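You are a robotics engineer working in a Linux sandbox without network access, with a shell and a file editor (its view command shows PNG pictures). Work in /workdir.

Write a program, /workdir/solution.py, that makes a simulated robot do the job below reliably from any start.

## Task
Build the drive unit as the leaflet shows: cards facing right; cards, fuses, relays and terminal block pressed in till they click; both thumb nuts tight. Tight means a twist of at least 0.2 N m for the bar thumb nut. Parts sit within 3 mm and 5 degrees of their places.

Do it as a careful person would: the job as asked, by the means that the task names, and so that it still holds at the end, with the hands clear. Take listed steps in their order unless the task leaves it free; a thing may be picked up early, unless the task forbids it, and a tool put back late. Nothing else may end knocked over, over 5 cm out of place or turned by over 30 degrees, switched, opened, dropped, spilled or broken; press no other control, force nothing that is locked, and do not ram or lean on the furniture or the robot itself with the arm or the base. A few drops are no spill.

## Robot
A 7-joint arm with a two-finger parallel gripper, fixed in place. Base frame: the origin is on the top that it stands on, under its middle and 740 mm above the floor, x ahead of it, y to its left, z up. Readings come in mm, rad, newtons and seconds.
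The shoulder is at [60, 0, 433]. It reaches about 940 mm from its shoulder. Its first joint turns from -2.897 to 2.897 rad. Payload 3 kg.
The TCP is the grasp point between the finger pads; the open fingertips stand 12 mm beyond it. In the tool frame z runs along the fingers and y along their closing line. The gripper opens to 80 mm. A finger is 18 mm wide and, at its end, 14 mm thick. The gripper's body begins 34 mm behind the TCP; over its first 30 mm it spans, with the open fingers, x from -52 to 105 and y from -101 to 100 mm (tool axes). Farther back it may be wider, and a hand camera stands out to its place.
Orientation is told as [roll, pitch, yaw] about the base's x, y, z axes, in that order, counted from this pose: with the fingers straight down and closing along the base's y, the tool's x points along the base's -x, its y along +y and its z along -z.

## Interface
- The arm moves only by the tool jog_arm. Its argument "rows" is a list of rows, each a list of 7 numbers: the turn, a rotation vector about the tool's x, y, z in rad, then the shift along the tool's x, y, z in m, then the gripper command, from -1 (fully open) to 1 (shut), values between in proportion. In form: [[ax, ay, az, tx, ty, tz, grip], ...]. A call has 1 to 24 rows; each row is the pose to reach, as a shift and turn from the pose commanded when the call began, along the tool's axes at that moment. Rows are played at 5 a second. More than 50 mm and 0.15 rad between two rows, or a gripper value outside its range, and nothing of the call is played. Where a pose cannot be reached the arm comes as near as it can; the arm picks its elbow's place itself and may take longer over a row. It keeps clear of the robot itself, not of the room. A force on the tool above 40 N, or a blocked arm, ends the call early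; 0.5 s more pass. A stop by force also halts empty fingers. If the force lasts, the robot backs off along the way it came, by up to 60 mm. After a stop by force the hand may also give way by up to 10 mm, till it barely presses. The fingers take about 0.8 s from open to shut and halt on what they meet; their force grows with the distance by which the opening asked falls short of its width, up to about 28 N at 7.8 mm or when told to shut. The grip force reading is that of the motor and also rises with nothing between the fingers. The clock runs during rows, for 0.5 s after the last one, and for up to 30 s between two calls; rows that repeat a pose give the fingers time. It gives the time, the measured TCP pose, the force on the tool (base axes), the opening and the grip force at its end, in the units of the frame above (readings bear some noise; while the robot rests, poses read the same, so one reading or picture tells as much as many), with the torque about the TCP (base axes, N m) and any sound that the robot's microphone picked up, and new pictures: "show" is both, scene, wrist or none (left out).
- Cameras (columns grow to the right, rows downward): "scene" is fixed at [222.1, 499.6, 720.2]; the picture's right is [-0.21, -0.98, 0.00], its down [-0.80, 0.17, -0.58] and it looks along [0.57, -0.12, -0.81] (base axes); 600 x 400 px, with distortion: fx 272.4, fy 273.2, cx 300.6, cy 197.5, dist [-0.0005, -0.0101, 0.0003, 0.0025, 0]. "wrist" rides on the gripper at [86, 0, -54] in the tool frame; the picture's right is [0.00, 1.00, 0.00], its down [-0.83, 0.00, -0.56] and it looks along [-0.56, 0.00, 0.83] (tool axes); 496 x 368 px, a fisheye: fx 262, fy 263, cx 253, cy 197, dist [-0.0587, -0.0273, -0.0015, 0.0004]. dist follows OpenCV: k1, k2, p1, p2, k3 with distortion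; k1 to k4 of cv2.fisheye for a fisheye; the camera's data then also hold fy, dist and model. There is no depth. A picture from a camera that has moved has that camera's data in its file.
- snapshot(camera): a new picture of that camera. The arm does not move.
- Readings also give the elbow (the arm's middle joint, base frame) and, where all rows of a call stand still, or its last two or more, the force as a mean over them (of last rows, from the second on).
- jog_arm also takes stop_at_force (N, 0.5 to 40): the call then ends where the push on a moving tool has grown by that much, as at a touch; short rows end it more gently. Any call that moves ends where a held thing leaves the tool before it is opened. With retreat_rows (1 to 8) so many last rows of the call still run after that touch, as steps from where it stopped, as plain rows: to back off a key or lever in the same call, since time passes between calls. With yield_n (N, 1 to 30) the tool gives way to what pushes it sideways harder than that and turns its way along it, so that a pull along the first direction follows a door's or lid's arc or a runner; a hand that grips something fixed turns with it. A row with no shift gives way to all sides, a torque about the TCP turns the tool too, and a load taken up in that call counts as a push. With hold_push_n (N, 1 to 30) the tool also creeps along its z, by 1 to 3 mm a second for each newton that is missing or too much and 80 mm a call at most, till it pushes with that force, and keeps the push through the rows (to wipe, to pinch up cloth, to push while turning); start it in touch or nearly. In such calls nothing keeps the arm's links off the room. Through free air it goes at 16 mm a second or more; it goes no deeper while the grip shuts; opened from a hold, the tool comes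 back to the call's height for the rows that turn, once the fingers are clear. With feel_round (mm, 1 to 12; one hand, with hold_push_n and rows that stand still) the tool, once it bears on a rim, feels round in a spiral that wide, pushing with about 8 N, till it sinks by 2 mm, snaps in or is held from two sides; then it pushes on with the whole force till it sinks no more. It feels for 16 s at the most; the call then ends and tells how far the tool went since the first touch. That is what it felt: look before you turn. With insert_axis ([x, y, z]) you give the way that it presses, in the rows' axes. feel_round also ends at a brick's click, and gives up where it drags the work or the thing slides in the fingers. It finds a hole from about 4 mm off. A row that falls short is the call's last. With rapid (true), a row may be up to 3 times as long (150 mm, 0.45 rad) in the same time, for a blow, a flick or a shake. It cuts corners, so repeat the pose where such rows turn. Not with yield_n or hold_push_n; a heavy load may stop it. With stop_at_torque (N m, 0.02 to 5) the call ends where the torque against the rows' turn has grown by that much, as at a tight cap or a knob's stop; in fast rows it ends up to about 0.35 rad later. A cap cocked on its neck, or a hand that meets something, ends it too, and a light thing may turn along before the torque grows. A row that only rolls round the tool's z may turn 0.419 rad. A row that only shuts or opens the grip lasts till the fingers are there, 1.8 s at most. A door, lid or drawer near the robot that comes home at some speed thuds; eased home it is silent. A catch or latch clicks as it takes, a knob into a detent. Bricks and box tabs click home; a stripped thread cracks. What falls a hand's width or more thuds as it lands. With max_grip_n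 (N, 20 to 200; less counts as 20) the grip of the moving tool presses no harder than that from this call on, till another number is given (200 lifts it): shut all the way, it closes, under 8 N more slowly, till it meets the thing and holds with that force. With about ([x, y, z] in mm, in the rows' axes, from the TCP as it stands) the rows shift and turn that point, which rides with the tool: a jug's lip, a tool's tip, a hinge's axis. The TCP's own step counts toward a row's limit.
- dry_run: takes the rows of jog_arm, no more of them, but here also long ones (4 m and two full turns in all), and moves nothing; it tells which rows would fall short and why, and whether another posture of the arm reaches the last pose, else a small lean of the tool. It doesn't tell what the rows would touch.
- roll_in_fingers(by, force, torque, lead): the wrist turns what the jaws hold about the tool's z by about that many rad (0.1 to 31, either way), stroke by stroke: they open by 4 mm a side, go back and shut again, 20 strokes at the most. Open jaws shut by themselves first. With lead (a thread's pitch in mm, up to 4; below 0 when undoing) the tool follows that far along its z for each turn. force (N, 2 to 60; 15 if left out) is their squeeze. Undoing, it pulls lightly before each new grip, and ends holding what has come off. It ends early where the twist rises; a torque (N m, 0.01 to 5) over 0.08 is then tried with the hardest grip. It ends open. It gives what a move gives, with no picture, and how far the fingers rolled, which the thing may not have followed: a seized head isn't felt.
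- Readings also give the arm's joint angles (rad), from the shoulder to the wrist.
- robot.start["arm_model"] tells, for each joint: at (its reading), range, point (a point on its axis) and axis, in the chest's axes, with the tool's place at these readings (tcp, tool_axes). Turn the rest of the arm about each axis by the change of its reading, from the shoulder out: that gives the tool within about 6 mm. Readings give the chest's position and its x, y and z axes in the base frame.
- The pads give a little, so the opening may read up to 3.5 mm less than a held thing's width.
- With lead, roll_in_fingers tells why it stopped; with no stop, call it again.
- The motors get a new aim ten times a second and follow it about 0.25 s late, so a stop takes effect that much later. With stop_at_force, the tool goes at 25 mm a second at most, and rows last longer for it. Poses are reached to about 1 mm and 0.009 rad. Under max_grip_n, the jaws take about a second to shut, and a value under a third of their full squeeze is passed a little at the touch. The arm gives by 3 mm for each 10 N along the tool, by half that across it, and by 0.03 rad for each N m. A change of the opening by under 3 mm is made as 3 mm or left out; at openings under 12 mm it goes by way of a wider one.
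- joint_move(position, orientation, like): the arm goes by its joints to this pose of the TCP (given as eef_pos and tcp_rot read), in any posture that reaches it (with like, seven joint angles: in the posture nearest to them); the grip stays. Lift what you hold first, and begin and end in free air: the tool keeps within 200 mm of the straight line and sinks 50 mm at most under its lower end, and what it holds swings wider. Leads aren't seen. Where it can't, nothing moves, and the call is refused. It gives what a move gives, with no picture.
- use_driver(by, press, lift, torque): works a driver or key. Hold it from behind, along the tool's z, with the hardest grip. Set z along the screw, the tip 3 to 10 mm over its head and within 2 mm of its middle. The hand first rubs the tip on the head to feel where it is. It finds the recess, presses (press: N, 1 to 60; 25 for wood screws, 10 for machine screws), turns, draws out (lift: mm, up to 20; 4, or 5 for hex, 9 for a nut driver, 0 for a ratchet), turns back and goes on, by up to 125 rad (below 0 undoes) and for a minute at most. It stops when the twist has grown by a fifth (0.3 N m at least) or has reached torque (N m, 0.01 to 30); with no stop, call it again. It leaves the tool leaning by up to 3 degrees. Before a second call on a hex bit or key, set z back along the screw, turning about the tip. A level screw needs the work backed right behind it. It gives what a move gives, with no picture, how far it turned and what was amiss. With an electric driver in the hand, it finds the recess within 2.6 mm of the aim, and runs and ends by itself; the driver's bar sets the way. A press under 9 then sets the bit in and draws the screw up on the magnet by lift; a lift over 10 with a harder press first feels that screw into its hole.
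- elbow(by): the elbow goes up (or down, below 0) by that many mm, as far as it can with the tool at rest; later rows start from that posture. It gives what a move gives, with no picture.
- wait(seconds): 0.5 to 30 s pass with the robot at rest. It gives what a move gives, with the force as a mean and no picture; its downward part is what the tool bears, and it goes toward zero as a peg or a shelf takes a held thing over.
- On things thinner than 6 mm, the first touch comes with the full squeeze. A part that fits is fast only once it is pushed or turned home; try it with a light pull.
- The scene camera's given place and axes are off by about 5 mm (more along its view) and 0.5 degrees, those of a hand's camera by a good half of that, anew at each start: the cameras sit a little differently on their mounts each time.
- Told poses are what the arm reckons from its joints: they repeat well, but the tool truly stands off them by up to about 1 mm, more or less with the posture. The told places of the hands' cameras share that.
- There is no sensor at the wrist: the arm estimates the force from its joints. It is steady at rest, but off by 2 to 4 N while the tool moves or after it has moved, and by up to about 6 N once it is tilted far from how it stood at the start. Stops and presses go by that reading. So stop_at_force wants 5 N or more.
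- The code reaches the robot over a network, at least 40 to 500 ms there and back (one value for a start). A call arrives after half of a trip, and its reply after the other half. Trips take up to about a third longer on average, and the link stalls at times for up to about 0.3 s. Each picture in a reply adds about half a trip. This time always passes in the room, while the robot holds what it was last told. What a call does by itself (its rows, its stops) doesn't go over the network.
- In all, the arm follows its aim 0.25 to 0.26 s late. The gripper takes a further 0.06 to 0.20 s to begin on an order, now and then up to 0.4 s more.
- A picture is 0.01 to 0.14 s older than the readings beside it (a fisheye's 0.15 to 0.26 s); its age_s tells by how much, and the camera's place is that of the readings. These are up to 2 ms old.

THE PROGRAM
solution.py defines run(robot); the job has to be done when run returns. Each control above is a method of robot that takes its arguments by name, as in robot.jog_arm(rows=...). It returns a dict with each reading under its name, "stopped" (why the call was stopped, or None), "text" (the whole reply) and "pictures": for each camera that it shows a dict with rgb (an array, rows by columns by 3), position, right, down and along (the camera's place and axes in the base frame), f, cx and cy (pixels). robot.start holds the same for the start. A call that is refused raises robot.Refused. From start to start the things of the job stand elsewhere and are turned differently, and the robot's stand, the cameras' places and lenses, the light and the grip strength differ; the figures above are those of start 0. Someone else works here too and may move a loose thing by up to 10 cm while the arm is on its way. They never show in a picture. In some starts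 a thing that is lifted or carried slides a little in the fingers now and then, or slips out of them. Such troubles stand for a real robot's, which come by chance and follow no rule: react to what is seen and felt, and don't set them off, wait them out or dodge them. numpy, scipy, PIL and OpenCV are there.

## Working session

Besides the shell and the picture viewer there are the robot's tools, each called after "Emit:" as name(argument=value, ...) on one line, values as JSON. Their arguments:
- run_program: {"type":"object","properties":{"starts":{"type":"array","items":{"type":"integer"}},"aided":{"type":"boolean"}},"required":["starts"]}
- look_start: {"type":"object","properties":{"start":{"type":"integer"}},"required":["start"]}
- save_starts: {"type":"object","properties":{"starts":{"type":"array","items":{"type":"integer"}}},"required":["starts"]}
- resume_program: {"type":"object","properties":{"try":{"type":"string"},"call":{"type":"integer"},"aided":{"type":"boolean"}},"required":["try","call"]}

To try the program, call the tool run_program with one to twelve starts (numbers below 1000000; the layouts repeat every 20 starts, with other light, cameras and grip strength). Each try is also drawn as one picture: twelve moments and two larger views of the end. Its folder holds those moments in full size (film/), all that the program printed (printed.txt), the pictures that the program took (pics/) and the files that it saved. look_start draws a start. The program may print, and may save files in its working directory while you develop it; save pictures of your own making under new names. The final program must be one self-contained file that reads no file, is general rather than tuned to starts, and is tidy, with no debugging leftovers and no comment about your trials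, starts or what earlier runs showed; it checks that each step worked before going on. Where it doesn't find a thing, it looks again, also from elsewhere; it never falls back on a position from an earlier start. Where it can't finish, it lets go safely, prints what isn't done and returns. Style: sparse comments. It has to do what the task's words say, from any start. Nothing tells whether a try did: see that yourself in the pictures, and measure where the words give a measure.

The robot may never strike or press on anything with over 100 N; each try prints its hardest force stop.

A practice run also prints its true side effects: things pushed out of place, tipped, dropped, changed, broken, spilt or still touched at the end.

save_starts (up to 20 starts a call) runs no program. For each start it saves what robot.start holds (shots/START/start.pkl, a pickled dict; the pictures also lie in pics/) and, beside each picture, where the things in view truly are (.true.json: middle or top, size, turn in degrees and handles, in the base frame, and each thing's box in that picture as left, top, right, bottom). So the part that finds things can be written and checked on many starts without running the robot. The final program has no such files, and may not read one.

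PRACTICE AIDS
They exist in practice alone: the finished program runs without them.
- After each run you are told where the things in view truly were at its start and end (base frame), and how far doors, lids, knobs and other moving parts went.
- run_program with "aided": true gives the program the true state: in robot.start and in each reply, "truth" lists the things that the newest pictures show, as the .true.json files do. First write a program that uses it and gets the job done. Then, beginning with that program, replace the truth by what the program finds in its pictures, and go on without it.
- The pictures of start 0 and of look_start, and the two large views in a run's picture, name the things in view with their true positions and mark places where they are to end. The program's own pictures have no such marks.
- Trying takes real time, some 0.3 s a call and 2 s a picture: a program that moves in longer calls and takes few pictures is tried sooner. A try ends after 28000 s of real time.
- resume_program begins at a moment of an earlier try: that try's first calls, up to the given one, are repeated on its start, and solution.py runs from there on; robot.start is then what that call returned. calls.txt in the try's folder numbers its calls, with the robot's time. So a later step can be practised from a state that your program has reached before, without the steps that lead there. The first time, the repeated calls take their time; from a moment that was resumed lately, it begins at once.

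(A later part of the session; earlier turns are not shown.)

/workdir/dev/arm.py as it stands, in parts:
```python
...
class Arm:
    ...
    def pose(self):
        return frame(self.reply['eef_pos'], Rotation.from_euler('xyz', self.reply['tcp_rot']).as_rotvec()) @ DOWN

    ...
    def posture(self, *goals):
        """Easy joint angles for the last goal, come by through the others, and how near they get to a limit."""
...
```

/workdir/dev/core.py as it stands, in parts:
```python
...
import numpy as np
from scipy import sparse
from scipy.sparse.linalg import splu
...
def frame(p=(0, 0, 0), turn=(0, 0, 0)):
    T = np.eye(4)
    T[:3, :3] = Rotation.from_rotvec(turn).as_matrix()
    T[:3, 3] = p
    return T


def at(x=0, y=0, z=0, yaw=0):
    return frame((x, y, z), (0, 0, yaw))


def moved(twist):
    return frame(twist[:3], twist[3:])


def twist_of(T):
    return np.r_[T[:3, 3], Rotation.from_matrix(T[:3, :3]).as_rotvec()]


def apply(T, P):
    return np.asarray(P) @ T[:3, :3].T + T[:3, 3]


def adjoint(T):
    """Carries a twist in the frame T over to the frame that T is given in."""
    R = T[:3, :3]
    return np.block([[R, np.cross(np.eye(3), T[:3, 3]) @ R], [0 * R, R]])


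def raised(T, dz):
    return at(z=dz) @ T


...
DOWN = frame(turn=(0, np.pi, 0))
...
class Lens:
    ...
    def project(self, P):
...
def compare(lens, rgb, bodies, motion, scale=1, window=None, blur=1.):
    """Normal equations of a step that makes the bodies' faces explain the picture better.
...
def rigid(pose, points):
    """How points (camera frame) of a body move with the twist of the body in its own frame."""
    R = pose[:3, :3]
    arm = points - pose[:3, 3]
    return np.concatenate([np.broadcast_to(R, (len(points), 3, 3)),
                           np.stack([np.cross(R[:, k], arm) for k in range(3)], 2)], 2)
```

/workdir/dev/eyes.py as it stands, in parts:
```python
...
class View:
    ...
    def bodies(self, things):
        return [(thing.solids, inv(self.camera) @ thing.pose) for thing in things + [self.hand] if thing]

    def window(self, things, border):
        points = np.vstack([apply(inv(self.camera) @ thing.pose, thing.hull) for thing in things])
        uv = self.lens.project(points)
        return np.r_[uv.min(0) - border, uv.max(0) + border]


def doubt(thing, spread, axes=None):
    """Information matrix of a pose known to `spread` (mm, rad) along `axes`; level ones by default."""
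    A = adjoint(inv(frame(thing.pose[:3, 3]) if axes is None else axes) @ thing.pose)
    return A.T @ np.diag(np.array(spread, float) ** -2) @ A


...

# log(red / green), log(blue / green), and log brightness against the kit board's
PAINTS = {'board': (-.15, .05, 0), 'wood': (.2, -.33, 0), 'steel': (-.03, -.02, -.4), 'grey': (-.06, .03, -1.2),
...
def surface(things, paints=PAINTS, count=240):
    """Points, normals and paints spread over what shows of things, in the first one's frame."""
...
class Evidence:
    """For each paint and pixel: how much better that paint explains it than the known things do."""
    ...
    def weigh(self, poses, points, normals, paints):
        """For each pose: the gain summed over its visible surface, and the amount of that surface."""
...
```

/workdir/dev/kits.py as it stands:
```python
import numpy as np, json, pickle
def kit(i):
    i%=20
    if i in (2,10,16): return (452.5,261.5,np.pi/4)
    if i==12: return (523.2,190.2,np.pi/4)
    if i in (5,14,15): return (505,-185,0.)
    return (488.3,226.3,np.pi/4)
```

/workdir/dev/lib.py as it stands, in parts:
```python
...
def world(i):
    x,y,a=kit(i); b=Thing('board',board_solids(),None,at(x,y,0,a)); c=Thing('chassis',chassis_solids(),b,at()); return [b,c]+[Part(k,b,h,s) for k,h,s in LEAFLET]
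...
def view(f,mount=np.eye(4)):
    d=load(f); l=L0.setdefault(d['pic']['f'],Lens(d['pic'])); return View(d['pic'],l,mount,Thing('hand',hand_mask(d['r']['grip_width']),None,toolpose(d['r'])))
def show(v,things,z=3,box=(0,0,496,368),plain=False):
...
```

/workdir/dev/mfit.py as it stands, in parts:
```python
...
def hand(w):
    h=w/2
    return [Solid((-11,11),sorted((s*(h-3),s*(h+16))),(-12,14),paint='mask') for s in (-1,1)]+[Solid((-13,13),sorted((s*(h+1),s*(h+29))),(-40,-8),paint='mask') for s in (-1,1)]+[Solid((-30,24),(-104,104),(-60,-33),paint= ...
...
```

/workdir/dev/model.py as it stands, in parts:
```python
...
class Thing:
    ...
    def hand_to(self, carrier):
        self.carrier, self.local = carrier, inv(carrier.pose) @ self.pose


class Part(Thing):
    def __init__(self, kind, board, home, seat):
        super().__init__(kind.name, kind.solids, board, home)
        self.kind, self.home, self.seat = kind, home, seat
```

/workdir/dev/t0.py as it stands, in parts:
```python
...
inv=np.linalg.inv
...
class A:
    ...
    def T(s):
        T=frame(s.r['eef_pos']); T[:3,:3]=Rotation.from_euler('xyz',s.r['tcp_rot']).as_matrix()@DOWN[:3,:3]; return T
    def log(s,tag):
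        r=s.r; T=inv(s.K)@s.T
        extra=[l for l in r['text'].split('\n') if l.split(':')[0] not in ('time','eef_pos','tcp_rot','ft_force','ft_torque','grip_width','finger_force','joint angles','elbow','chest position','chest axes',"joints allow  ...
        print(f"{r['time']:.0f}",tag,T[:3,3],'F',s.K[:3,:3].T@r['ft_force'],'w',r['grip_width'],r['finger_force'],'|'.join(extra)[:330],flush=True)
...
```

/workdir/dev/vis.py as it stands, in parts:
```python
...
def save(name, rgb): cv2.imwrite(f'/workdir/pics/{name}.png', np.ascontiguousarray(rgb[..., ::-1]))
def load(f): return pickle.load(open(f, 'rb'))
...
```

View /workdir/start0/pics/000_scene.png

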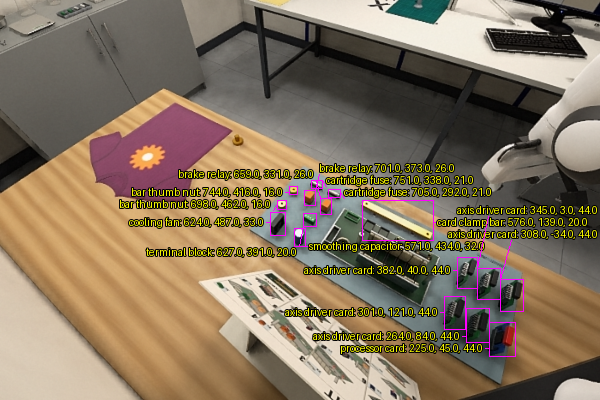

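View /workdir/start0/pics/000_wrist.png

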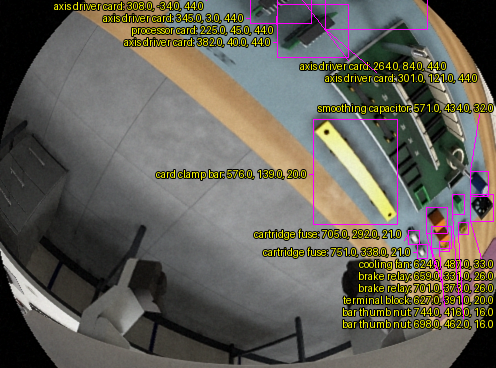

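```bash
cd /workdir/dev && export OMP_NUM_THREADS=1 OPENBLAS_NUM_THREADS=1 && ls ../shots/11 ../shots/11/pics && python -c "
import json
d=json.load(open('../shots/11/pics/000_scene.true.json')) if __import__('os').path.exists('../shots/11/pics/000_scene.true.json') else None
print(type(d)); 
for t in (d if isinstance(d,list) else d.get('things',d)): print(t)
" | cut -c1-260 | head -30; cat ../runs/008_start5/printed.txt | head -60 | cut -c1-200
```

```text
../shots/11:
pics
start.pkl

../shots/11/pics:
000_scene.json
000_scene.png
000_scene.true.json
000_wrist.json
000_wrist.png
000_wrist.true.json
<class 'dict'>
{'name': 'smoothing capacitor', 'centre': [571.0, 434.0, 32.0], 'size': [30.0, 30.0, 48.0], 'yaw': 45.0, 'tilt': 0, 'foot_top_z': [8.0, 56.0], 'box': [324, 217, 331, 229]}
{'name': 'cooling fan', 'centre': [624.0, 487.0, 33.0], 'size': [15.0, 50.0, 50.0], 'yaw': 45.0, 'tilt': 0, 'foot_top_z': [8.0, 58.0], 'box': [332, 209, 342, 222]}
{'name': 'card clamp bar', 'centre': [576.0, 139.0, 20.0], 'size': [213.0, 22.0, 8.0], 'yaw': 45.0, 'tilt': 0, 'foot_top_z': [16.0, 24.0], 'box': [320, 256, 358, 293]}
{'name': 'cartridge fuse', 'centre': [705.0, 292.0, 21.0], 'size': [38.0, 10.0, 10.0], 'yaw': 45.0, 'tilt': 0, 'foot_top_z': [16.0, 26.0]}
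{'name': 'brake relay', 'centre': [659.0, 331.0, 26.0], 'size': [22.0, 28.0, 36.0], 'yaw': 45.0, 'tilt': 0, 'foot_top_z': [8.0, 44.0], 'box': [347, 232, 355, 243]}
{'name': 'brake relay', 'centre': [701.0, 373.0, 26.0], 'size': [22.0, 28.0, 36.0], 'yaw': 45.0, 'tilt': 0, 'foot_top_z': [8.0, 44.0], 'box': [354, 226, 363, 236]}
{'name': 'terminal block', 'centre': [627.0, 391.0, 20.0], 'size': [36.0, 14.0, 24.0], 'yaw': 45.0, 'tilt': 0, 'foot_top_z': [8.0, 32.0], 'box': [337, 226, 345, 235]}
{'name': 'processor card', 'centre': [225.0, 45.0, 44.0], 'size': [12.0, 70.0, 72.0], 'yaw': 45.0, 'tilt': 2, 'foot_top_z': [8.0, 80.0], 'box': [232, 282, 247, 307]}
{'name': 'axis driver card', 'centre': [264.0, 84.0, 44.0], 'size': [18.0, 70.0, 72.0], 'yaw': 45.0, 'tilt': 3, 'foot_top_z': [7.0, 80.0], 'box': [245, 273, 259, 297]}
{'name': 'axis driver card', 'centre': [301.0, 121.0, 44.0], 'size': [18.0, 70.0, 72.0], 'yaw': 45.0, 'tilt': 3, 'foot_top_z': [7.0, 80.0], 'box': [257, 265, 271, 288]}
{'name': 'axis driver card', 'centre': [308.0, -34.0, 44.0], 'size': [18.0, 70.0, 72.0], 'yaw': 45.0, 'tilt': 3, 'foot_top_z': [7.0, 80.0], 'box': [254, 303, 271, 330]}
{'name': 'axis driver card', 'centre': [345.0, 3.0, 44.0], 'size': [18.0, 70.0, 72.0], 'yaw': 45.0, 'tilt': 3, 'foot_top_z': [7.0, 80.0], 'box': [267, 291, 283, 318]}
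{'name': 'axis driver card', 'centre': [382.0, 40.0, 44.0], 'size': [18.0, 70.0, 72.0], 'yaw': 45.0, 'tilt': 3, 'foot_top_z': [7.0, 80.0], 'box': [280, 282, 295, 307]}
{'name': 'bar thumb nut', 'centre': [744.0, 416.0, 16.0], 'size': [26.0, 26.0, 16.0], 'yaw': 45.0, 'tilt': 0, 'foot_top_z': [8.0, 24.0], 'box': [362, 224, 368, 229]}
{'name': 'bar thumb nut', 'centre': [698.0, 462.0, 16.0], 'size': [26.0, 26.0, 16.0], 'yaw': 45.0, 'tilt': 0, 'foot_top_z': [8.0, 24.0]}
{'name': 'drive unit leaflet', 'centre': [265.0, 439.0, 133.0], 'size': [420.0, 193.0, 265.0], 'yaw': 60.0, 'tilt': 0, 'foot_top_z': [0.0, 265.0], 'box': [211, 160, 301, 267]}
10 fuse0 at [ 200.5 -108.5   28.4] F [ 1.6 -0.9  0.7] w 24.3 0.1 
11 shut [ 200.4 -108.5   28.1] F [ 1.7 -1.2  1. ] w 8.8 39.5 mean force: [1.5, -1.02, 0.86]
14 lifted [ 200.5 -107.4  147.8] F [-1.9 -0.3  0.3] w 8.8 40.3 
19 hover [-105.   -56.9   44.6] F [-0.1  1.9  1.5] w 8.8 40.1 
23 touch [-104.   -56.9   38.3] F [ 0.6 -0.7  1.6] w 8.8 40.2 stopped in row 6: the force on the tool changed by as much as was asked; the commanded pose now lies on the row's line, as far along as th
24   press [-104.   -56.9   38.3] F [-0.6  0.1  5.6] w 8.8 40.4 
25   press [-104.   -56.9   38.3] F [-1.6  0.8  8.5] w 8.8 40.1 
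26   press [-103.9  -56.9   37. ] F [-2.4  2.6 10.5] w 8.8 40.3 
26   press [-103.9  -57.    36.5] F [-1.5  1.5 12. ] w 8.8 40.1 
27   press [-103.9  -57.    36.5] F [-2.6  2.2 16.5] w 8.8 40.1 
28   press [-103.9  -57.    36.5] F [-4.   3.2 21.9] w 8.8 40.0 
29   press [-103.9  -57.    36.4] F [-5.2  4.2 25.2] w 8.8 39.9 heard: snap
30   press [-103.9  -57.1   36.4] F [-6.   4.7 28.2] w 8.8 40.5 
31 ease [-103.9  -57.    36.5] F [ 0.6 -0.9  3.7] w 8.8 39.8 
34 open [-104.4  -56.2   35.4] F [-0.3  1.1  1.5] w 14.8 0.0 mean force: [-0.21, 0.76, 2.33]
47 fuse1 at [ 265.2 -108.    28. ] F [ 0.1 -0.9  2.2] w 23.8 0.1 
48 shut [ 265.1 -108.6   28. ] F [-0.2 -2.9  2.5] w 8.8 39.8 mean force: [0.23, -2.1, 2.36]
51 lifted [ 265.9 -107.7  148.6] F [-0.1 -1.2  1.3] w 8.8 40.0 
57 hover [-45.2 -57.6  44.6] F [ 1.4  0.  -0.1] w 8.8 39.9 
60 touch [-44.8 -56.9  40.1] F [0.6 2.2 3.6] w 8.8 40.6 stopped in row 4: the force on the tool changed by as much as was asked; the commanded pose now lies on the row's line, as far along as the tool
60   press [-45.  -56.9  39.7] F [1.1 2.5 4.2] w 8.8 40.0 
61   press [-45.1 -56.8  39. ] F [0.7 2.8 6.6] w 8.8 39.7 
62   press [-44.8 -56.8  38.2] F [-0.6  2.4  9.6] w 8.8 40.3 
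63   press [-44.7 -56.9  37.1] F [0.2 4.5 9.7] w 8.8 40.3 
64   press [-44.6 -56.9  35.8] F [0.5 4.5 9.8] w 8.8 40.0 heard: snap
65   press [-44.6 -56.9  35.7] F [-0.5  5.4 12.9] w 8.8 40.1 
66   press [-44.6 -56.9  35.7] F [-2.   6.5 18.2] w 8.8 40.5 
67   press [-44.6 -57.   35.6] F [-1.8  6.8 20.3] w 8.8 40.3 
68 ease [-44.6 -57.   35.7] F [0.6 4.4 7.8] w 8.8 40.2 
72 open [-44.6 -56.9  35.7] F [1.1 0.7 2. ] w 14.8 0.0 mean force: [0.99, 0.85, 1.93]
85 relay0 at [194.2 -47.2  43.8] F [ 0.1 -0.6  1.6] w 35.8 0.1 
86 shut [194.2 -47.1  43.9] F [ 0.1 -0.6  1.8] w 21.2 39.9 mean force: [0.18, -0.52, 1.72]
89 lifted [193.9 -47.8 163.8] F [ 0.2 -0.6  0.6] w 21.2 39.8 
94 hover [ 12.4 -56.1  70.1] F [0.9 0.4 0. ] w 21.1 40.0 
97 touch [ 11.8 -55.7  66.6] F [-0.7 -0.8 -0.7] w 21.1 40.0 stopped in row 4: the force on the tool changed by as much as was asked; the commanded pose now lies on the row's line, as far along as the 
98   press [ 11.8 -55.7  66.1] F [-0.3 -0.4  1.1] w 21.1 39.7 
99   press [ 12.  -55.8  65. ] F [-0.1 -0.6  3.2] w 21.1 40.1 
100   press [ 12.  -55.8  64.6] F [-0.6 -0.1  5.7] w 21.1 39.4 
101   press [ 11.9 -55.6  63.8] F [-1.8  0.8  8.6] w 21.1 40.0 
102   press [ 11.9 -55.7  63.4] F [-2.3  0.8  9.3] w 21.1 39.8 
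102   press [ 12.  -55.9  62.5] F [-3.3  1.8 12.9] w 21.1 39.7 
103   press [ 12.  -55.9  62. ] F [-4.1  1.8 14.7] w 21.1 40.6 
104   press [ 11.9 -56.1  59. ] F [-2.6  2.2 11.4] w 21.1 39.9 heard: snap
105 ease [ 11.9 -56.1  59. ] F [-0.2  0.6  4.9] w 21.1 40.2 
108 open [ 12.1 -55.9  57.8] F [0.2 0.6 0.8] w 27.0 0.1 mean force: [0.21, 0.62, 1.63]
120 relay1 at [255.1 -46.8  43.9] F [-0.1  1.1  1. ] w 36.0 0.2 
122 shut [254.7 -46.7  43.7] F [-0.7  0.5  1.2] w 21.2 40.0 mean force: [-0.86, 0.65, 1.27]
124 lifted [254.8 -46.2 163.9] F [-0.9 -1.4  0. ] w 21.2 39.8 
129 hover [ 55.7 -55.9  69.5] F [ 0.2 -1.8 -0.4] w 21.2 39.7 
133 touch [ 56.1 -55.6  61. ] F [-0.4  0.8  0.1] w 21.2 40.3 stopped in row 7: the force on the tool changed by as much as was asked; the commanded pose now lies on the row's line, as far along as the
134   press [ 56.2 -55.6  60.7] F [-1.6  1.4  3.5] w 21.2 40.0 
135   press [ 56.1 -55.7  60.3] F [-2.   1.6  5.6] w 21.2 40.3 
136   press [ 56.1 -55.7  59.9] F [-2.8  1.5  8.3] w 21.2 40.6 
136   press [ 56.1 -55.9  58.9] F [-3.2  2.6  9.3] w 21.2 40.2 
137   press [ 56.2 -55.9  58.5] F [-4.7  3.3 11.3] w 21.2 40.2 
138   press [ 56.3 -55.8  55.6] F [-3.1  1.9  9.6] w 21.2 40.3 heard: snap
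139   press [ 56.1 -55.9  54.8] F [-3.   1.7 10.4] w 21.2 39.8 
140   press [ 56.1 -55.9  54.8] F [-4.3  2.7 14.6] w 21.2 39.9 
141 ease [ 56.1 -55.9  54.8] F [-0.7  0.7  5.1] w 21.2 40.1 
144 open [ 56.  -55.8  54.7] F [ 0.5  0.1 -0.4] w 27.2 0.1 mean force: [0.6, 0.13, -0.28]
```

```bash
cd /workdir/dev && export OMP_NUM_THREADS=1 OPENBLAS_NUM_THREADS=1 && sed -i 's/^from scipy import sparse/from scipy import sparse\nfrom scipy.linalg import block_diag/' core.py && cat > q4.py <<'EOF'
from lib import *
class R: pass
rb=R(); rb.start=load('../shots/2/start.pkl'); arm=Arm(rb); T=world(2); b=T[0]
print(arm.low,arm.high)
for i in range(20):
    s=load(f'../shots/{i}/start.pkl'); print(s['chest position'],end=' ')
print()
for k in (9,10,11):
  p=T[k]
  for yaw in (0,180):
    for pitch in (0,10,20,30,40):
        G=b.pose@at(*p.home[:2,3],84)@frame(turn=(0,np.radians(pitch),0))@at(yaw=np.radians(yaw))@DOWN
        out=[]
        t=time.time()
        for h in (84,165,200):
            q,m=arm.posture(G,raised(G,h-84)); out+=[f'{m:.2f} q3={q[2]:.1f} q5={q[4]:.1f} q7={q[6]:.1f} |']
        print(k,yaw,pitch,*out,round((time.time()-t)/3,2))
EOF
python q4.py; cat ../runs/011_start2/printed.txt | cut -c1-200; grep -n "jmove\|REFUSED" -A1 ../runs/009_start5/printed.txt | cut -c1-220 | head -30
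```

```text
[-2.86 -1.73 -2.86  0.6  -2.86 -0.58 -3.65] [2.86 1.73 2.86 3.04 2.86 3.12 2.08]
[0.2, 0.0, 433.0] [-0.1, 0.2, 433.1] [-0.0, -0.2, 433.1] [-0.1, 0.1, 433.1] [-0.0, -0.0, 432.9] [0.0, -0.1, 433.0] [0.1, 0.1, 433.2] [-0.2, -0.1, 432.9] [-0.1, -0.0, 433.0] [-0.2, 0.0, 433.0] [-0.2, -0.1, 432.9] [0.0, -0.0, 432.8] [-0.0, 0.2, 433.1] [-0.0, -0.1, 433.0] [-0.2, -0.1, 433.0] [-0.2, -0.1, 432.9] [-0.0, 0.0, 433.1] [-0.1, 0.1, 432.9] [-0.1, -0.1, 432.9] [-0.0, 0.1, 433.0] 
9 0 0 0.13 q3=-0.3 q5=2.6 q7=-2.4 | -1.00 q3=0.0 q5=0.0 q7=-0.2 | 0.05 q3=-0.9 q5=2.7 q7=-2.7 | 0.03
9 0 10 0.16 q3=-0.1 q5=2.2 q7=-1.9 | 0.16 q3=0.6 q5=2.7 q7=-2.7 | 0.01 q3=1.1 q5=2.9 q7=-2.9 | 0.03
9 0 20 0.27 q3=0.4 q5=2.3 q7=-2.2 | 0.10 q3=0.5 q5=2.7 q7=-2.8 | 0.01 q3=0.7 q5=2.8 q7=-2.9 | 0.03
9 0 30 0.05 q3=0.1 q5=-0.7 q7=0.3 | 0.03 q3=-1.3 q5=1.3 q7=-1.0 | 0.02 q3=-1.4 q5=1.3 q7=-1.0 | 0.03
9 0 40 0.13 q3=-0.0 q5=-0.2 q7=0.1 | 0.03 q3=-0.0 q5=-0.1 q7=-0.0 | 0.01 q3=-0.0 q5=-0.1 q7=-0.0 | 0.03
9 180 0 0.13 q3=-0.3 q5=2.6 q7=0.8 | -1.00 q3=0.0 q5=0.0 q7=-3.4 | 0.05 q3=-0.9 q5=2.7 q7=0.5 | 0.03
9 180 10 0.17 q3=-0.0 q5=2.2 q7=1.2 | 0.15 q3=0.6 q5=2.7 q7=0.4 | 0.08 q3=-1.3 q5=-2.8 q7=-0.7 | 0.03
9 180 20 0.27 q3=0.4 q5=2.3 q7=0.9 | 0.10 q3=0.5 q5=2.7 q7=0.4 | 0.01 q3=0.7 q5=2.8 q7=0.3 | 0.03
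9 180 30 0.06 q3=0.1 q5=-0.7 q7=-2.8 | -1.00 q3=0.0 q5=-0.1 q7=-3.2 | -1.00 q3=-0.0 q5=-0.1 q7=-3.2 | 0.03
9 180 40 0.13 q3=0.0 q5=-0.2 q7=-3.1 | 0.03 q3=0.0 q5=-0.1 q7=-3.2 | 0.01 q3=0.0 q5=-0.1 q7=-3.2 | 0.03
10 0 0 0.24 q3=-0.2 q5=2.4 q7=-2.2 | 0.22 q3=0.6 q5=2.6 q7=-2.6 | 0.05 q3=1.4 q5=2.8 q7=-2.9 | 0.03
10 0 10 0.27 q3=0.4 q5=1.9 q7=-1.8 | 0.18 q3=0.6 q5=2.7 q7=-2.7 | 0.07 q3=0.8 q5=2.8 q7=-2.9 | 0.03
10 0 20 0.09 q3=0.1 q5=-0.8 q7=0.4 | 0.06 q3=-1.4 q5=1.3 q7=-1.0 | 0.06 q3=-1.5 q5=1.3 q7=-1.0 | 0.03
10 0 30 0.15 q3=0.0 q5=-0.2 q7=0.0 | 0.06 q3=-0.0 q5=-0.1 q7=-0.0 | 0.05 q3=-0.0 q5=-0.1 q7=-0.1 | 0.03
10 0 40 0.27 q3=-0.0 q5=-0.1 q7=0.0 | 0.18 q3=0.0 q5=-0.1 q7=-0.0 | 0.17 q3=0.0 q5=-0.1 q7=-0.0 | 0.03
10 180 0 0.24 q3=-0.2 q5=2.4 q7=1.0 | 0.22 q3=-0.6 q5=-2.6 q7=-0.9 | -1.00 q3=-0.0 q5=-0.0 q7=-3.3 | 0.03
10 180 10 0.30 q3=0.3 q5=2.1 q7=1.2 | 0.18 q3=0.6 q5=2.7 q7=0.4 | 0.07 q3=0.8 q5=2.8 q7=0.3 | 0.03
10 180 20 0.10 q3=0.1 q5=-0.8 q7=-2.7 | 0.00 q3=0.5 q5=2.7 q7=0.3 | -1.00 q3=0.0 q5=-0.1 q7=-3.2 | 0.03
10 180 30 0.15 q3=0.0 q5=-0.2 q7=-3.1 | 0.06 q3=0.0 q5=-0.1 q7=-3.2 | 0.05 q3=0.0 q5=-0.1 q7=-3.2 | 0.03
10 180 40 0.27 q3=0.0 q5=-0.1 q7=-3.1 | 0.18 q3=0.0 q5=-0.1 q7=-3.2 | 0.17 q3=0.0 q5=-0.1 q7=-3.2 | 0.03
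11 0 0 0.25 q3=0.2 q5=-2.3 q7=1.2 | 0.22 q3=-0.6 q5=-2.6 q7=1.7 | 0.09 q3=-1.3 q5=-2.8 q7=1.9 | 0.03
11 0 10 0.23 q3=-0.1 q5=1.8 q7=-2.1 | -1.00 q3=-0.1 q5=-0.6 q7=-0.3 | -1.00 q3=0.1 q5=-0.1 q7=-0.6 | 0.03
11 0 20 0.14 q3=-0.0 q5=-1.2 q7=0.3 | 0.05 q3=0.2 q5=2.6 q7=-3.1 | 0.03 q3=-1.4 q5=1.4 q7=-1.5 | 0.03
11 0 30 0.18 q3=-0.0 q5=-0.9 q7=0.1 | 0.04 q3=-0.0 q5=-0.5 q7=-0.2 | 0.02 q3=0.0 q5=-0.4 q7=-0.3 | 0.03
11 0 40 0.26 q3=-0.0 q5=-0.7 q7=0.1 | 0.15 q3=-0.0 q5=-0.5 q7=-0.1 | 0.12 q3=0.0 q5=-0.4 q7=-0.2 | 0.03
11 180 0 0.26 q3=-0.2 q5=2.4 q7=0.4 | 0.22 q3=-0.6 q5=-2.6 q7=-1.4 | 0.04 q3=-1.2 q5=-2.8 q7=-1.2 | 0.03
11 180 10 0.25 q3=-0.0 q5=1.9 q7=0.9 | 0.20 q3=0.4 q5=2.6 q7=-0.0 | 0.10 q3=0.5 q5=2.8 q7=-0.2 | 0.03
11 180 20 0.14 q3=-0.0 q5=-1.2 q7=-2.8 | 0.05 q3=0.2 q5=2.6 q7=0.0 | 0.03 q3=-1.4 q5=1.4 q7=1.7 | 0.03
11 180 30 0.18 q3=-0.0 q5=-0.9 q7=-3.0 | 0.04 q3=0.0 q5=-0.5 q7=-3.3 | 0.02 q3=-0.0 q5=-0.4 q7=-3.4 | 0.03
11 180 40 0.26 q3=-0.0 q5=-0.7 q7=-3.1 | 0.15 q3=0.0 q5=-0.5 q7=-3.3 | 0.12 q3=0.0 q5=-0.4 q7=-3.3 | 0.03
(-313, 58) 81 0 10:body54.0[0,0.524,-07] 20:body36.0[-017,0.506,-0.122] 30:body16.0[-017,0.244,-087] 40:JOG 50:body4.0[-052,0.209,-0.14] 60:body4.0[-07,0.192,-0.157]
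(-313, 58) 81 180 10:JOG 20:JOG 30:alt 40:JOG 50:JOG 60:JOG
(-313, 58) 86 0 10:body52.0[-0.367,0.367,0] 20:body35.0[-017,0.506,-0.122] 30:body14.0[-0.192,0.192,0] 40:JOG 50:JOG 60:JOG
(-313, 58) 86 180 10:JOG 20:JOG 30:alt 40:JOG 50:JOG 60:JOG
(-313, 58) 95 0 10:body50.0[-0.367,0.367,0] 20:body31.0[-0.367,0.367,0] 30:body13.0[-0.192,0.192,0] 40:JOG 50:JOG 60:JOG
(-313, 58) 95 180 10:JOG 20:JOG 30:alt 40:JOG 50:JOG 60:JOG
(-313, 58) 110 0 10:joint50.0[-0.367,0.367,0] 20:body26.0[-0.192,0.192,0] 30:body7.0[-0.244,017,087] 40:JOG 50:JOG 60:JOG
(-313, 58) 110 180 10:alt 20:alt 30:alt 40:JOG 50:JOG 60:JOG
roll 0 20,4:body34.0[-0.367,0.384,035] 20,8:body32.0[-0.175,0.192,035] 20,14:body29.0[-0.157,0.192,052] 35,4:JOG 35,8:JOG 35,14:JOG
yaw 0 20,-5:body38.0[-0.332,0.401,0] 20,-10:body38.0[-0.297,0.436,0] 20,-20:body36.0[-0.227,0.471,0] 35,-5:body4.0[-0.175,0.192,0] 35,-10:JOG 35,-20:JOG
roll 180 20,4:JOG 20,8:alt 20,14:alt 35,4:JOG 35,8:JOG 35,14:JOG
yaw 180 20,-5:JOG 20,-10:JOG 20,-20:alt 35,-5:JOG 35,-10:JOG 35,-20:JOG
1:262 jmove [-313.1   58.3  191.1] F [ 0.8 -1.1  1.9] w 55.3 0.1 
2-    [ 0.48  0.25 -1.31  2.82 -2.71 -0.37  1.9 ] [ 0.58  0.33 -1.46  2.85 -2.5  -0.4   1.64]
--
8:REFUSED it found no way there; nothing moved [-0.46  0.07  0.    2.74 -0.1   0.41 -0.37]
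9-276 None [-115.6   20.3  145.5] F [-7.7  2.4  4.6] w 39.1 40.1 out of reach, approached as far as the arm can: row 5 (row 5: joint 6, 7 at its end (1 is at the shoulder); short by 9.0 mm and 0.0 rad)
--
26:305 jmove [-259.7   57.7  191.3] F [-0.5 -0.3  0.1] w 48.1 0.0 
27-    [-0.94  0.21  0.51  2.67  2.76 -0.44 -3.22] [-0.98  0.22  0.56  2.67  2.73 -0.45 -3.18]
--
33:REFUSED it found no way there; nothing moved [-0.42  0.12 -0.    2.66 -0.08  0.44 -0.35]
34-320 hover [-79.5  18.  142.2] F [ 0.7 -1.4  0.1] w 39.1 39.9 out of reach, approached as far as the arm can: row 1 (row 1: joint 5, 6 at its end (1 is at the shoulder); short by 5.0 mm and 0.017 rad)
--
49:341 jmove [-311.6  -57.   191.2] F [-0.3 -0.9  1. ] w 48.1 0.1 
50-    [-1.36  0.29  0.52  2.55  2.61 -0.49 -3.51] [-1.41  0.29  0.56  2.55  2.6  -0.49 -3.5 ]
--
56:REFUSED it found no way there; nothing moved [-0.39  0.17 -0.01  2.58 -0.07  0.47 -0.33]
57-356 None [-99.9   1.9 152.5] F [-6.1 -6.8  0.2] w 39.2 39.4 out of reach, approached as far as the arm can: row 6 (row 6: joint 5, 6 at its end (1 is at the shoulder); short by 11.0 mm and 0.0 rad)
--
74:382 jmove [-259.7  -57.1  191.4] F [ 0.7 -0.1  0.4] w 48.2 0.1 
75-    [-0.93 -0.08 -0.    2.96 -0.3   0.36 -0.64] [-0.87 -0.08 -0.06  2.96 -0.32  0.36 -0.62]
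--
82:396 jmove [-24.1  17.9 192.3] F [-0.6  0.7  0.4] w 0.0 31.1 
83-    [-0.36  0.22 -0.01  2.5  -0.06  0.5  -0.32] [-0.37  0.22 -0.01  2.5  -0.07  0.5  -0.31]
--
98:423 jmove [-207.8   58.1  191.1] F [ 0.2 -0.1 -0.3] w 48.4 0.0 stops so far: 1, the hardest at 40 N
99-    [-0.83  0.3   0.49  2.52  2.75 -0.51 -3.14] [-0.89  0.31  0.55  2.52  2.71 -0.52 -3.1 ]
--
106:439 jmove [  3.1  17.6 192.5] F [ 1.3 -1.6 -0.9] w 0.0 31.0 stops so far: 1, the hardest at 40 N
107-    [-0.36  0.28  0.01  2.41 -0.06  0.54 -0.3 ] [-0.34  0.27 -0.02  2.42 -0.05  0.53 -0.31]
--
```

```bash
cd /workdir/dev && export OMP_NUM_THREADS=1 OPENBLAS_NUM_THREADS=1 && python - <<'EOF'
import re
s=open('eyes.py').read()
a=s.index('def doubt('); b=s.index('# log(red / green)')
s=s[:a]+'''class Doubt:
    """A thing is expected at its present pose, within `spread` (mm, rad) along `axes`; level ones by default."""

    def __init__(self, thing, spread, axes=None):
        self.thing, self.expected = thing, thing.local
        A = adjoint(inv(frame(thing.pose[:3, 3]) if axes is None else axes) @ thing.pose)
        self.information = A.T @ np.diag(np.array(spread, float) ** -2) @ A

    @property
    def shift(self):
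        return twist_of(inv(self.expected) @ self.thing.local)


def fit(view, things, doubts, scales):
    """Moves the doubted things, coarse to fine, till they match the picture; returns the information gained."""
    free = [doubt.thing for doubt in doubts]
    prior = block_diag(*(doubt.information for doubt in doubts))
    movers = [next((t for t in thing.lineage() if t in free), None) for thing in things + [view.hand] if thing for _ in thing.solids]
    movers = np.array([[mover is thing for mover in movers] for thing in free])

    def motion(points, numbers):
        return np.concatenate([rigid(inv(view.camera) @ thing.pose, points) * moves[numbers, None, None]
                               for thing, moves in zip(free, movers)], 2)

    for scale in scales:
        for _ in range(7):
            H, g = compare(view.lens, view.rgb, view.bodies(things), motion, scale, view.window(free, 10 * scale))
            step = np.linalg.solve(H + prior, g - prior @ np.concatenate([doubt.shift for doubt in doubts]))
            before = [thing.pose for thing in free]
            for thing, pose, twist in zip(free, before, step.reshape(-1, 6)):
                thing.pose = pose @ moved(twist)
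            if max(thing.distance(pose) for thing, pose in zip(free, before)) < .12 * scale ** 1.5:
                break
    return H


'''+s[b:]
open('eyes.py','w').write(s)
s=open('model.py').read()
s=s.replace('''        self.carrier, self.local = carrier, inv(carrier.pose) @ self.pose
''','''        self.carrier, self.local = carrier, inv(carrier.pose) @ self.pose

    def lineage(self):
        return [self] + (self.carrier.lineage() if isinstance(self.carrier, Thing) else [])

    def distance(self, pose):
        """How far any of its points is from where it would be at that pose."""
        return np.linalg.norm(apply(self.pose, self.hull) - apply(pose, self.hull), axis=1).max()
''')
open('model.py','w').write(s)
EOF
cat > q5.py <<'EOF'
from lib import *
K5,_,X5,W5,*_=pickle.load(open('ch5_0.pkl','rb')); M=moved(X5); print(X5*U)
T=world(5); b,c=T[:2]; P=T[2:]
class H: pose=np.eye(4)
def like(v,p):
    g,n=Evidence(v,[t for t in T if t is not p]).weigh(p.pose[None],*surface([p])); return round(float(g[0]/max(n[0],1)),2),int(n[0])
ims=[]
for p,name in zip(P,'fuse0 fuse1 relay0 relay1 term cap fan'.split()):
    v=view(f'../runs/008_start5/{name}_a.pkl',M); t=time.time(); true=p.pose; p.pose=p.pose@at(2,-2,0,.05)
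    Hh=fit(v,T,[Doubt(p,(4,4,.5,.01,.01,.1))],(2,1)); print(name,'a',twist_of(inv(true)@p.pose)*U,like(v,p),round(time.time()-t,1)); ims.append(show(v,T,2,np.r_[v.lens.project(apply(inv(v.camera),p.pose[:3,3]))+(-70,-80),v.lens.project(apply(inv(v.camera),p.pose[:3,3]))+(70,50)].round()))
    grasp=raised(v.hand.pose,-25); L=inv(grasp)@p.pose
    v=view(f'../runs/008_start5/{name}_b.pkl',M); p.carrier=None; p.pose=v.hand.pose@L; e=p.pose; t=time.time()
    fit(v,T,[Doubt(c,(2,2,.4,.003,.003,.02)),Doubt(p,(.7,.7,4,.02,.05,.02),frame(v.hand.pose[:3,3]))],(2,1))
    print('     b',twist_of(inv(e)@p.pose)*U,'ch',twist_of(c.local)*U,'rel',twist_of(inv(c.pose@p.seat)@p.pose)*U,like(v,p),round(time.time()-t,1)); ims.append(show(v,T,2,np.r_[v.lens.project(apply(inv(v.camera),p.pose[:3,3]))+(-70,-80),v.lens.project(apply(inv(v.camera),p.pose[:3,3]))+(70,50)].round()))
    v=view(f'../runs/008_start5/{name}_d.pkl',M); p.carrier=c; p.local=p.seat
    fit(v,T,[Doubt(c,(2,2,.4,.003,.003,.02)),Doubt(p,(1,1,4,.05,.05,.05))],(2,1)); print('     d',twist_of(inv(p.seat)@p.local)*U,'ch',twist_of(c.local)*U,like(v,p)); ims.append(show(v,T,2,np.r_[v.lens.project(apply(inv(v.camera),p.pose[:3,3]))+(-70,-80),v.lens.project(apply(inv(v.camera),p.pose[:3,3]))+(70,50)].round()))
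    p.local=p.seat
ims=[cv2.resize(i,(280,260)) for i in ims]
save('q5',np.hstack([np.vstack(ims[k*3:k*3+3]) for k in range(7)]))
EOF
python q5.py
```

```text
[-0.73 -0.09 -2.99  0.82 -2.01 -0.61]
fuse0 a [-0.54  0.89  0.23  0.08 -3.97 30.84] (1.08, 55) 0.5
     b [  0.75  -0.11  -1.76   0.84 -25.18 -19.66] ch [-0.14  1.5   0.92 -3.46 -3.66  4.15] rel [  0.03  -0.02   7.76   9.76 -25.47   8.48] (0.43, 41) 0.8
     d [ -0.21  -0.03   0.96 -10.77 -27.62  -7.31] ch [ 0.1   1.49  0.91 -2.27 -4.87  4.23] (1.05, 55)
fuse1 a [ 0.71  0.79  0.08 -0.24 -0.79 24.67] (1.0, 53) 0.3
     b [  0.19   0.66  -0.92   4.17 -23.52  -8.  ] ch [-0.6   1.51  0.63 -1.29 -2.03  3.17] rel [  1.41  -1.07   7.66  11.53 -26.31  19.4 ] (0.4, 39) 1.1
     d [ -0.74  -0.29   0.82   1.2  -21.89 -14.87] ch [-0.42  1.32  0.84 -1.61 -2.77  2.99] (0.99, 53)
relay0 a [-0.38  1.74  0.54 31.09  0.31 10.57] (1.53, 35) 0.2
     b [ 0.7  -0.63  2.8  11.51 -4.28 -9.73] ch [-0.62  0.61  0.53  0.36  0.08  2.97] rel [ 0.45 -0.16 18.4  34.24 -8.87 -2.07] (0.34, 32) 1.1
     d [  0.27  -0.5    1.61  18.53 -14.93  -5.47] ch [-0.27  0.75  0.62  0.9   0.25  3.62] (1.21, 34)
relay1 a [-0.46  1.41  0.01 20.33 -0.36  6.2 ] (1.36, 35) 0.2
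     b [  0.37   0.71   0.12  26.09 -12.34  -4.53] ch [-0.54  0.61  0.55 -1.3  -0.82  1.73] rel [-0.19  0.79 15.36 42.72 -9.87 -3.22] (0.94, 32) 0.7
     d [ 0.24 -0.14  1.39 35.54 -4.43 -0.01] ch [-0.19  0.56  0.43 -1.4  -1.27  1.95] (1.12, 33)
term a [-0.13 -3.23 -0.3   2.75 -8.   12.59] (-0.32, 84) 0.2
     b [  1.03   2.71  -0.84  12.47 -20.96 -20.93] ch [-0.32  0.72  0.28 -2.39 -2.97  2.92] rel [  0.78  -2.05  14.94   8.77 -19.93  -9.2 ] (0.1, 69) 1.2
     d [-1.81 -0.52  1.47 -7.87 42.14  9.12] ch [-0.07  0.67  0.01 -3.34 -3.06  3.28] (0.35, 80)
cap a [ 0.04  0.88 -0.26  0.47 29.28 34.82] (0.49, 72) 0.3
     b [  0.28  -0.23   1.47  -4.33 -42.97   5.14] ch [ 0.06  0.55  0.5  -3.23 -0.72  1.31] rel [  1.23   0.51  22.77   6.09 -16.22  36.2 ] (1.05, 58) 0.9
     d [ -1.51  -0.13   1.45  -9.41  12.48 -42.6 ] ch [ 0.04  0.54  0.39 -2.52 -1.24  1.23] (0.34, 70)
fan a [-0.28  0.91  0.01  2.26  3.14  6.52] (1.0, 70) 0.1
     b [  1.34   0.18   1.04   0.94 -11.95  -6.55] ch [-0.11  0.82  0.41 -2.58 -1.59  2.17] rel [ 0.07  0.09 23.11  5.82 -2.21 -0.24] (1.5, 59) 0.6
     d [ 0.18  0.49 -0.22  4.62  7.77 -1.7 ] ch [ 0.15  0.73  0.43 -2.82 -1.02  1.54] (1.32, 58)
```

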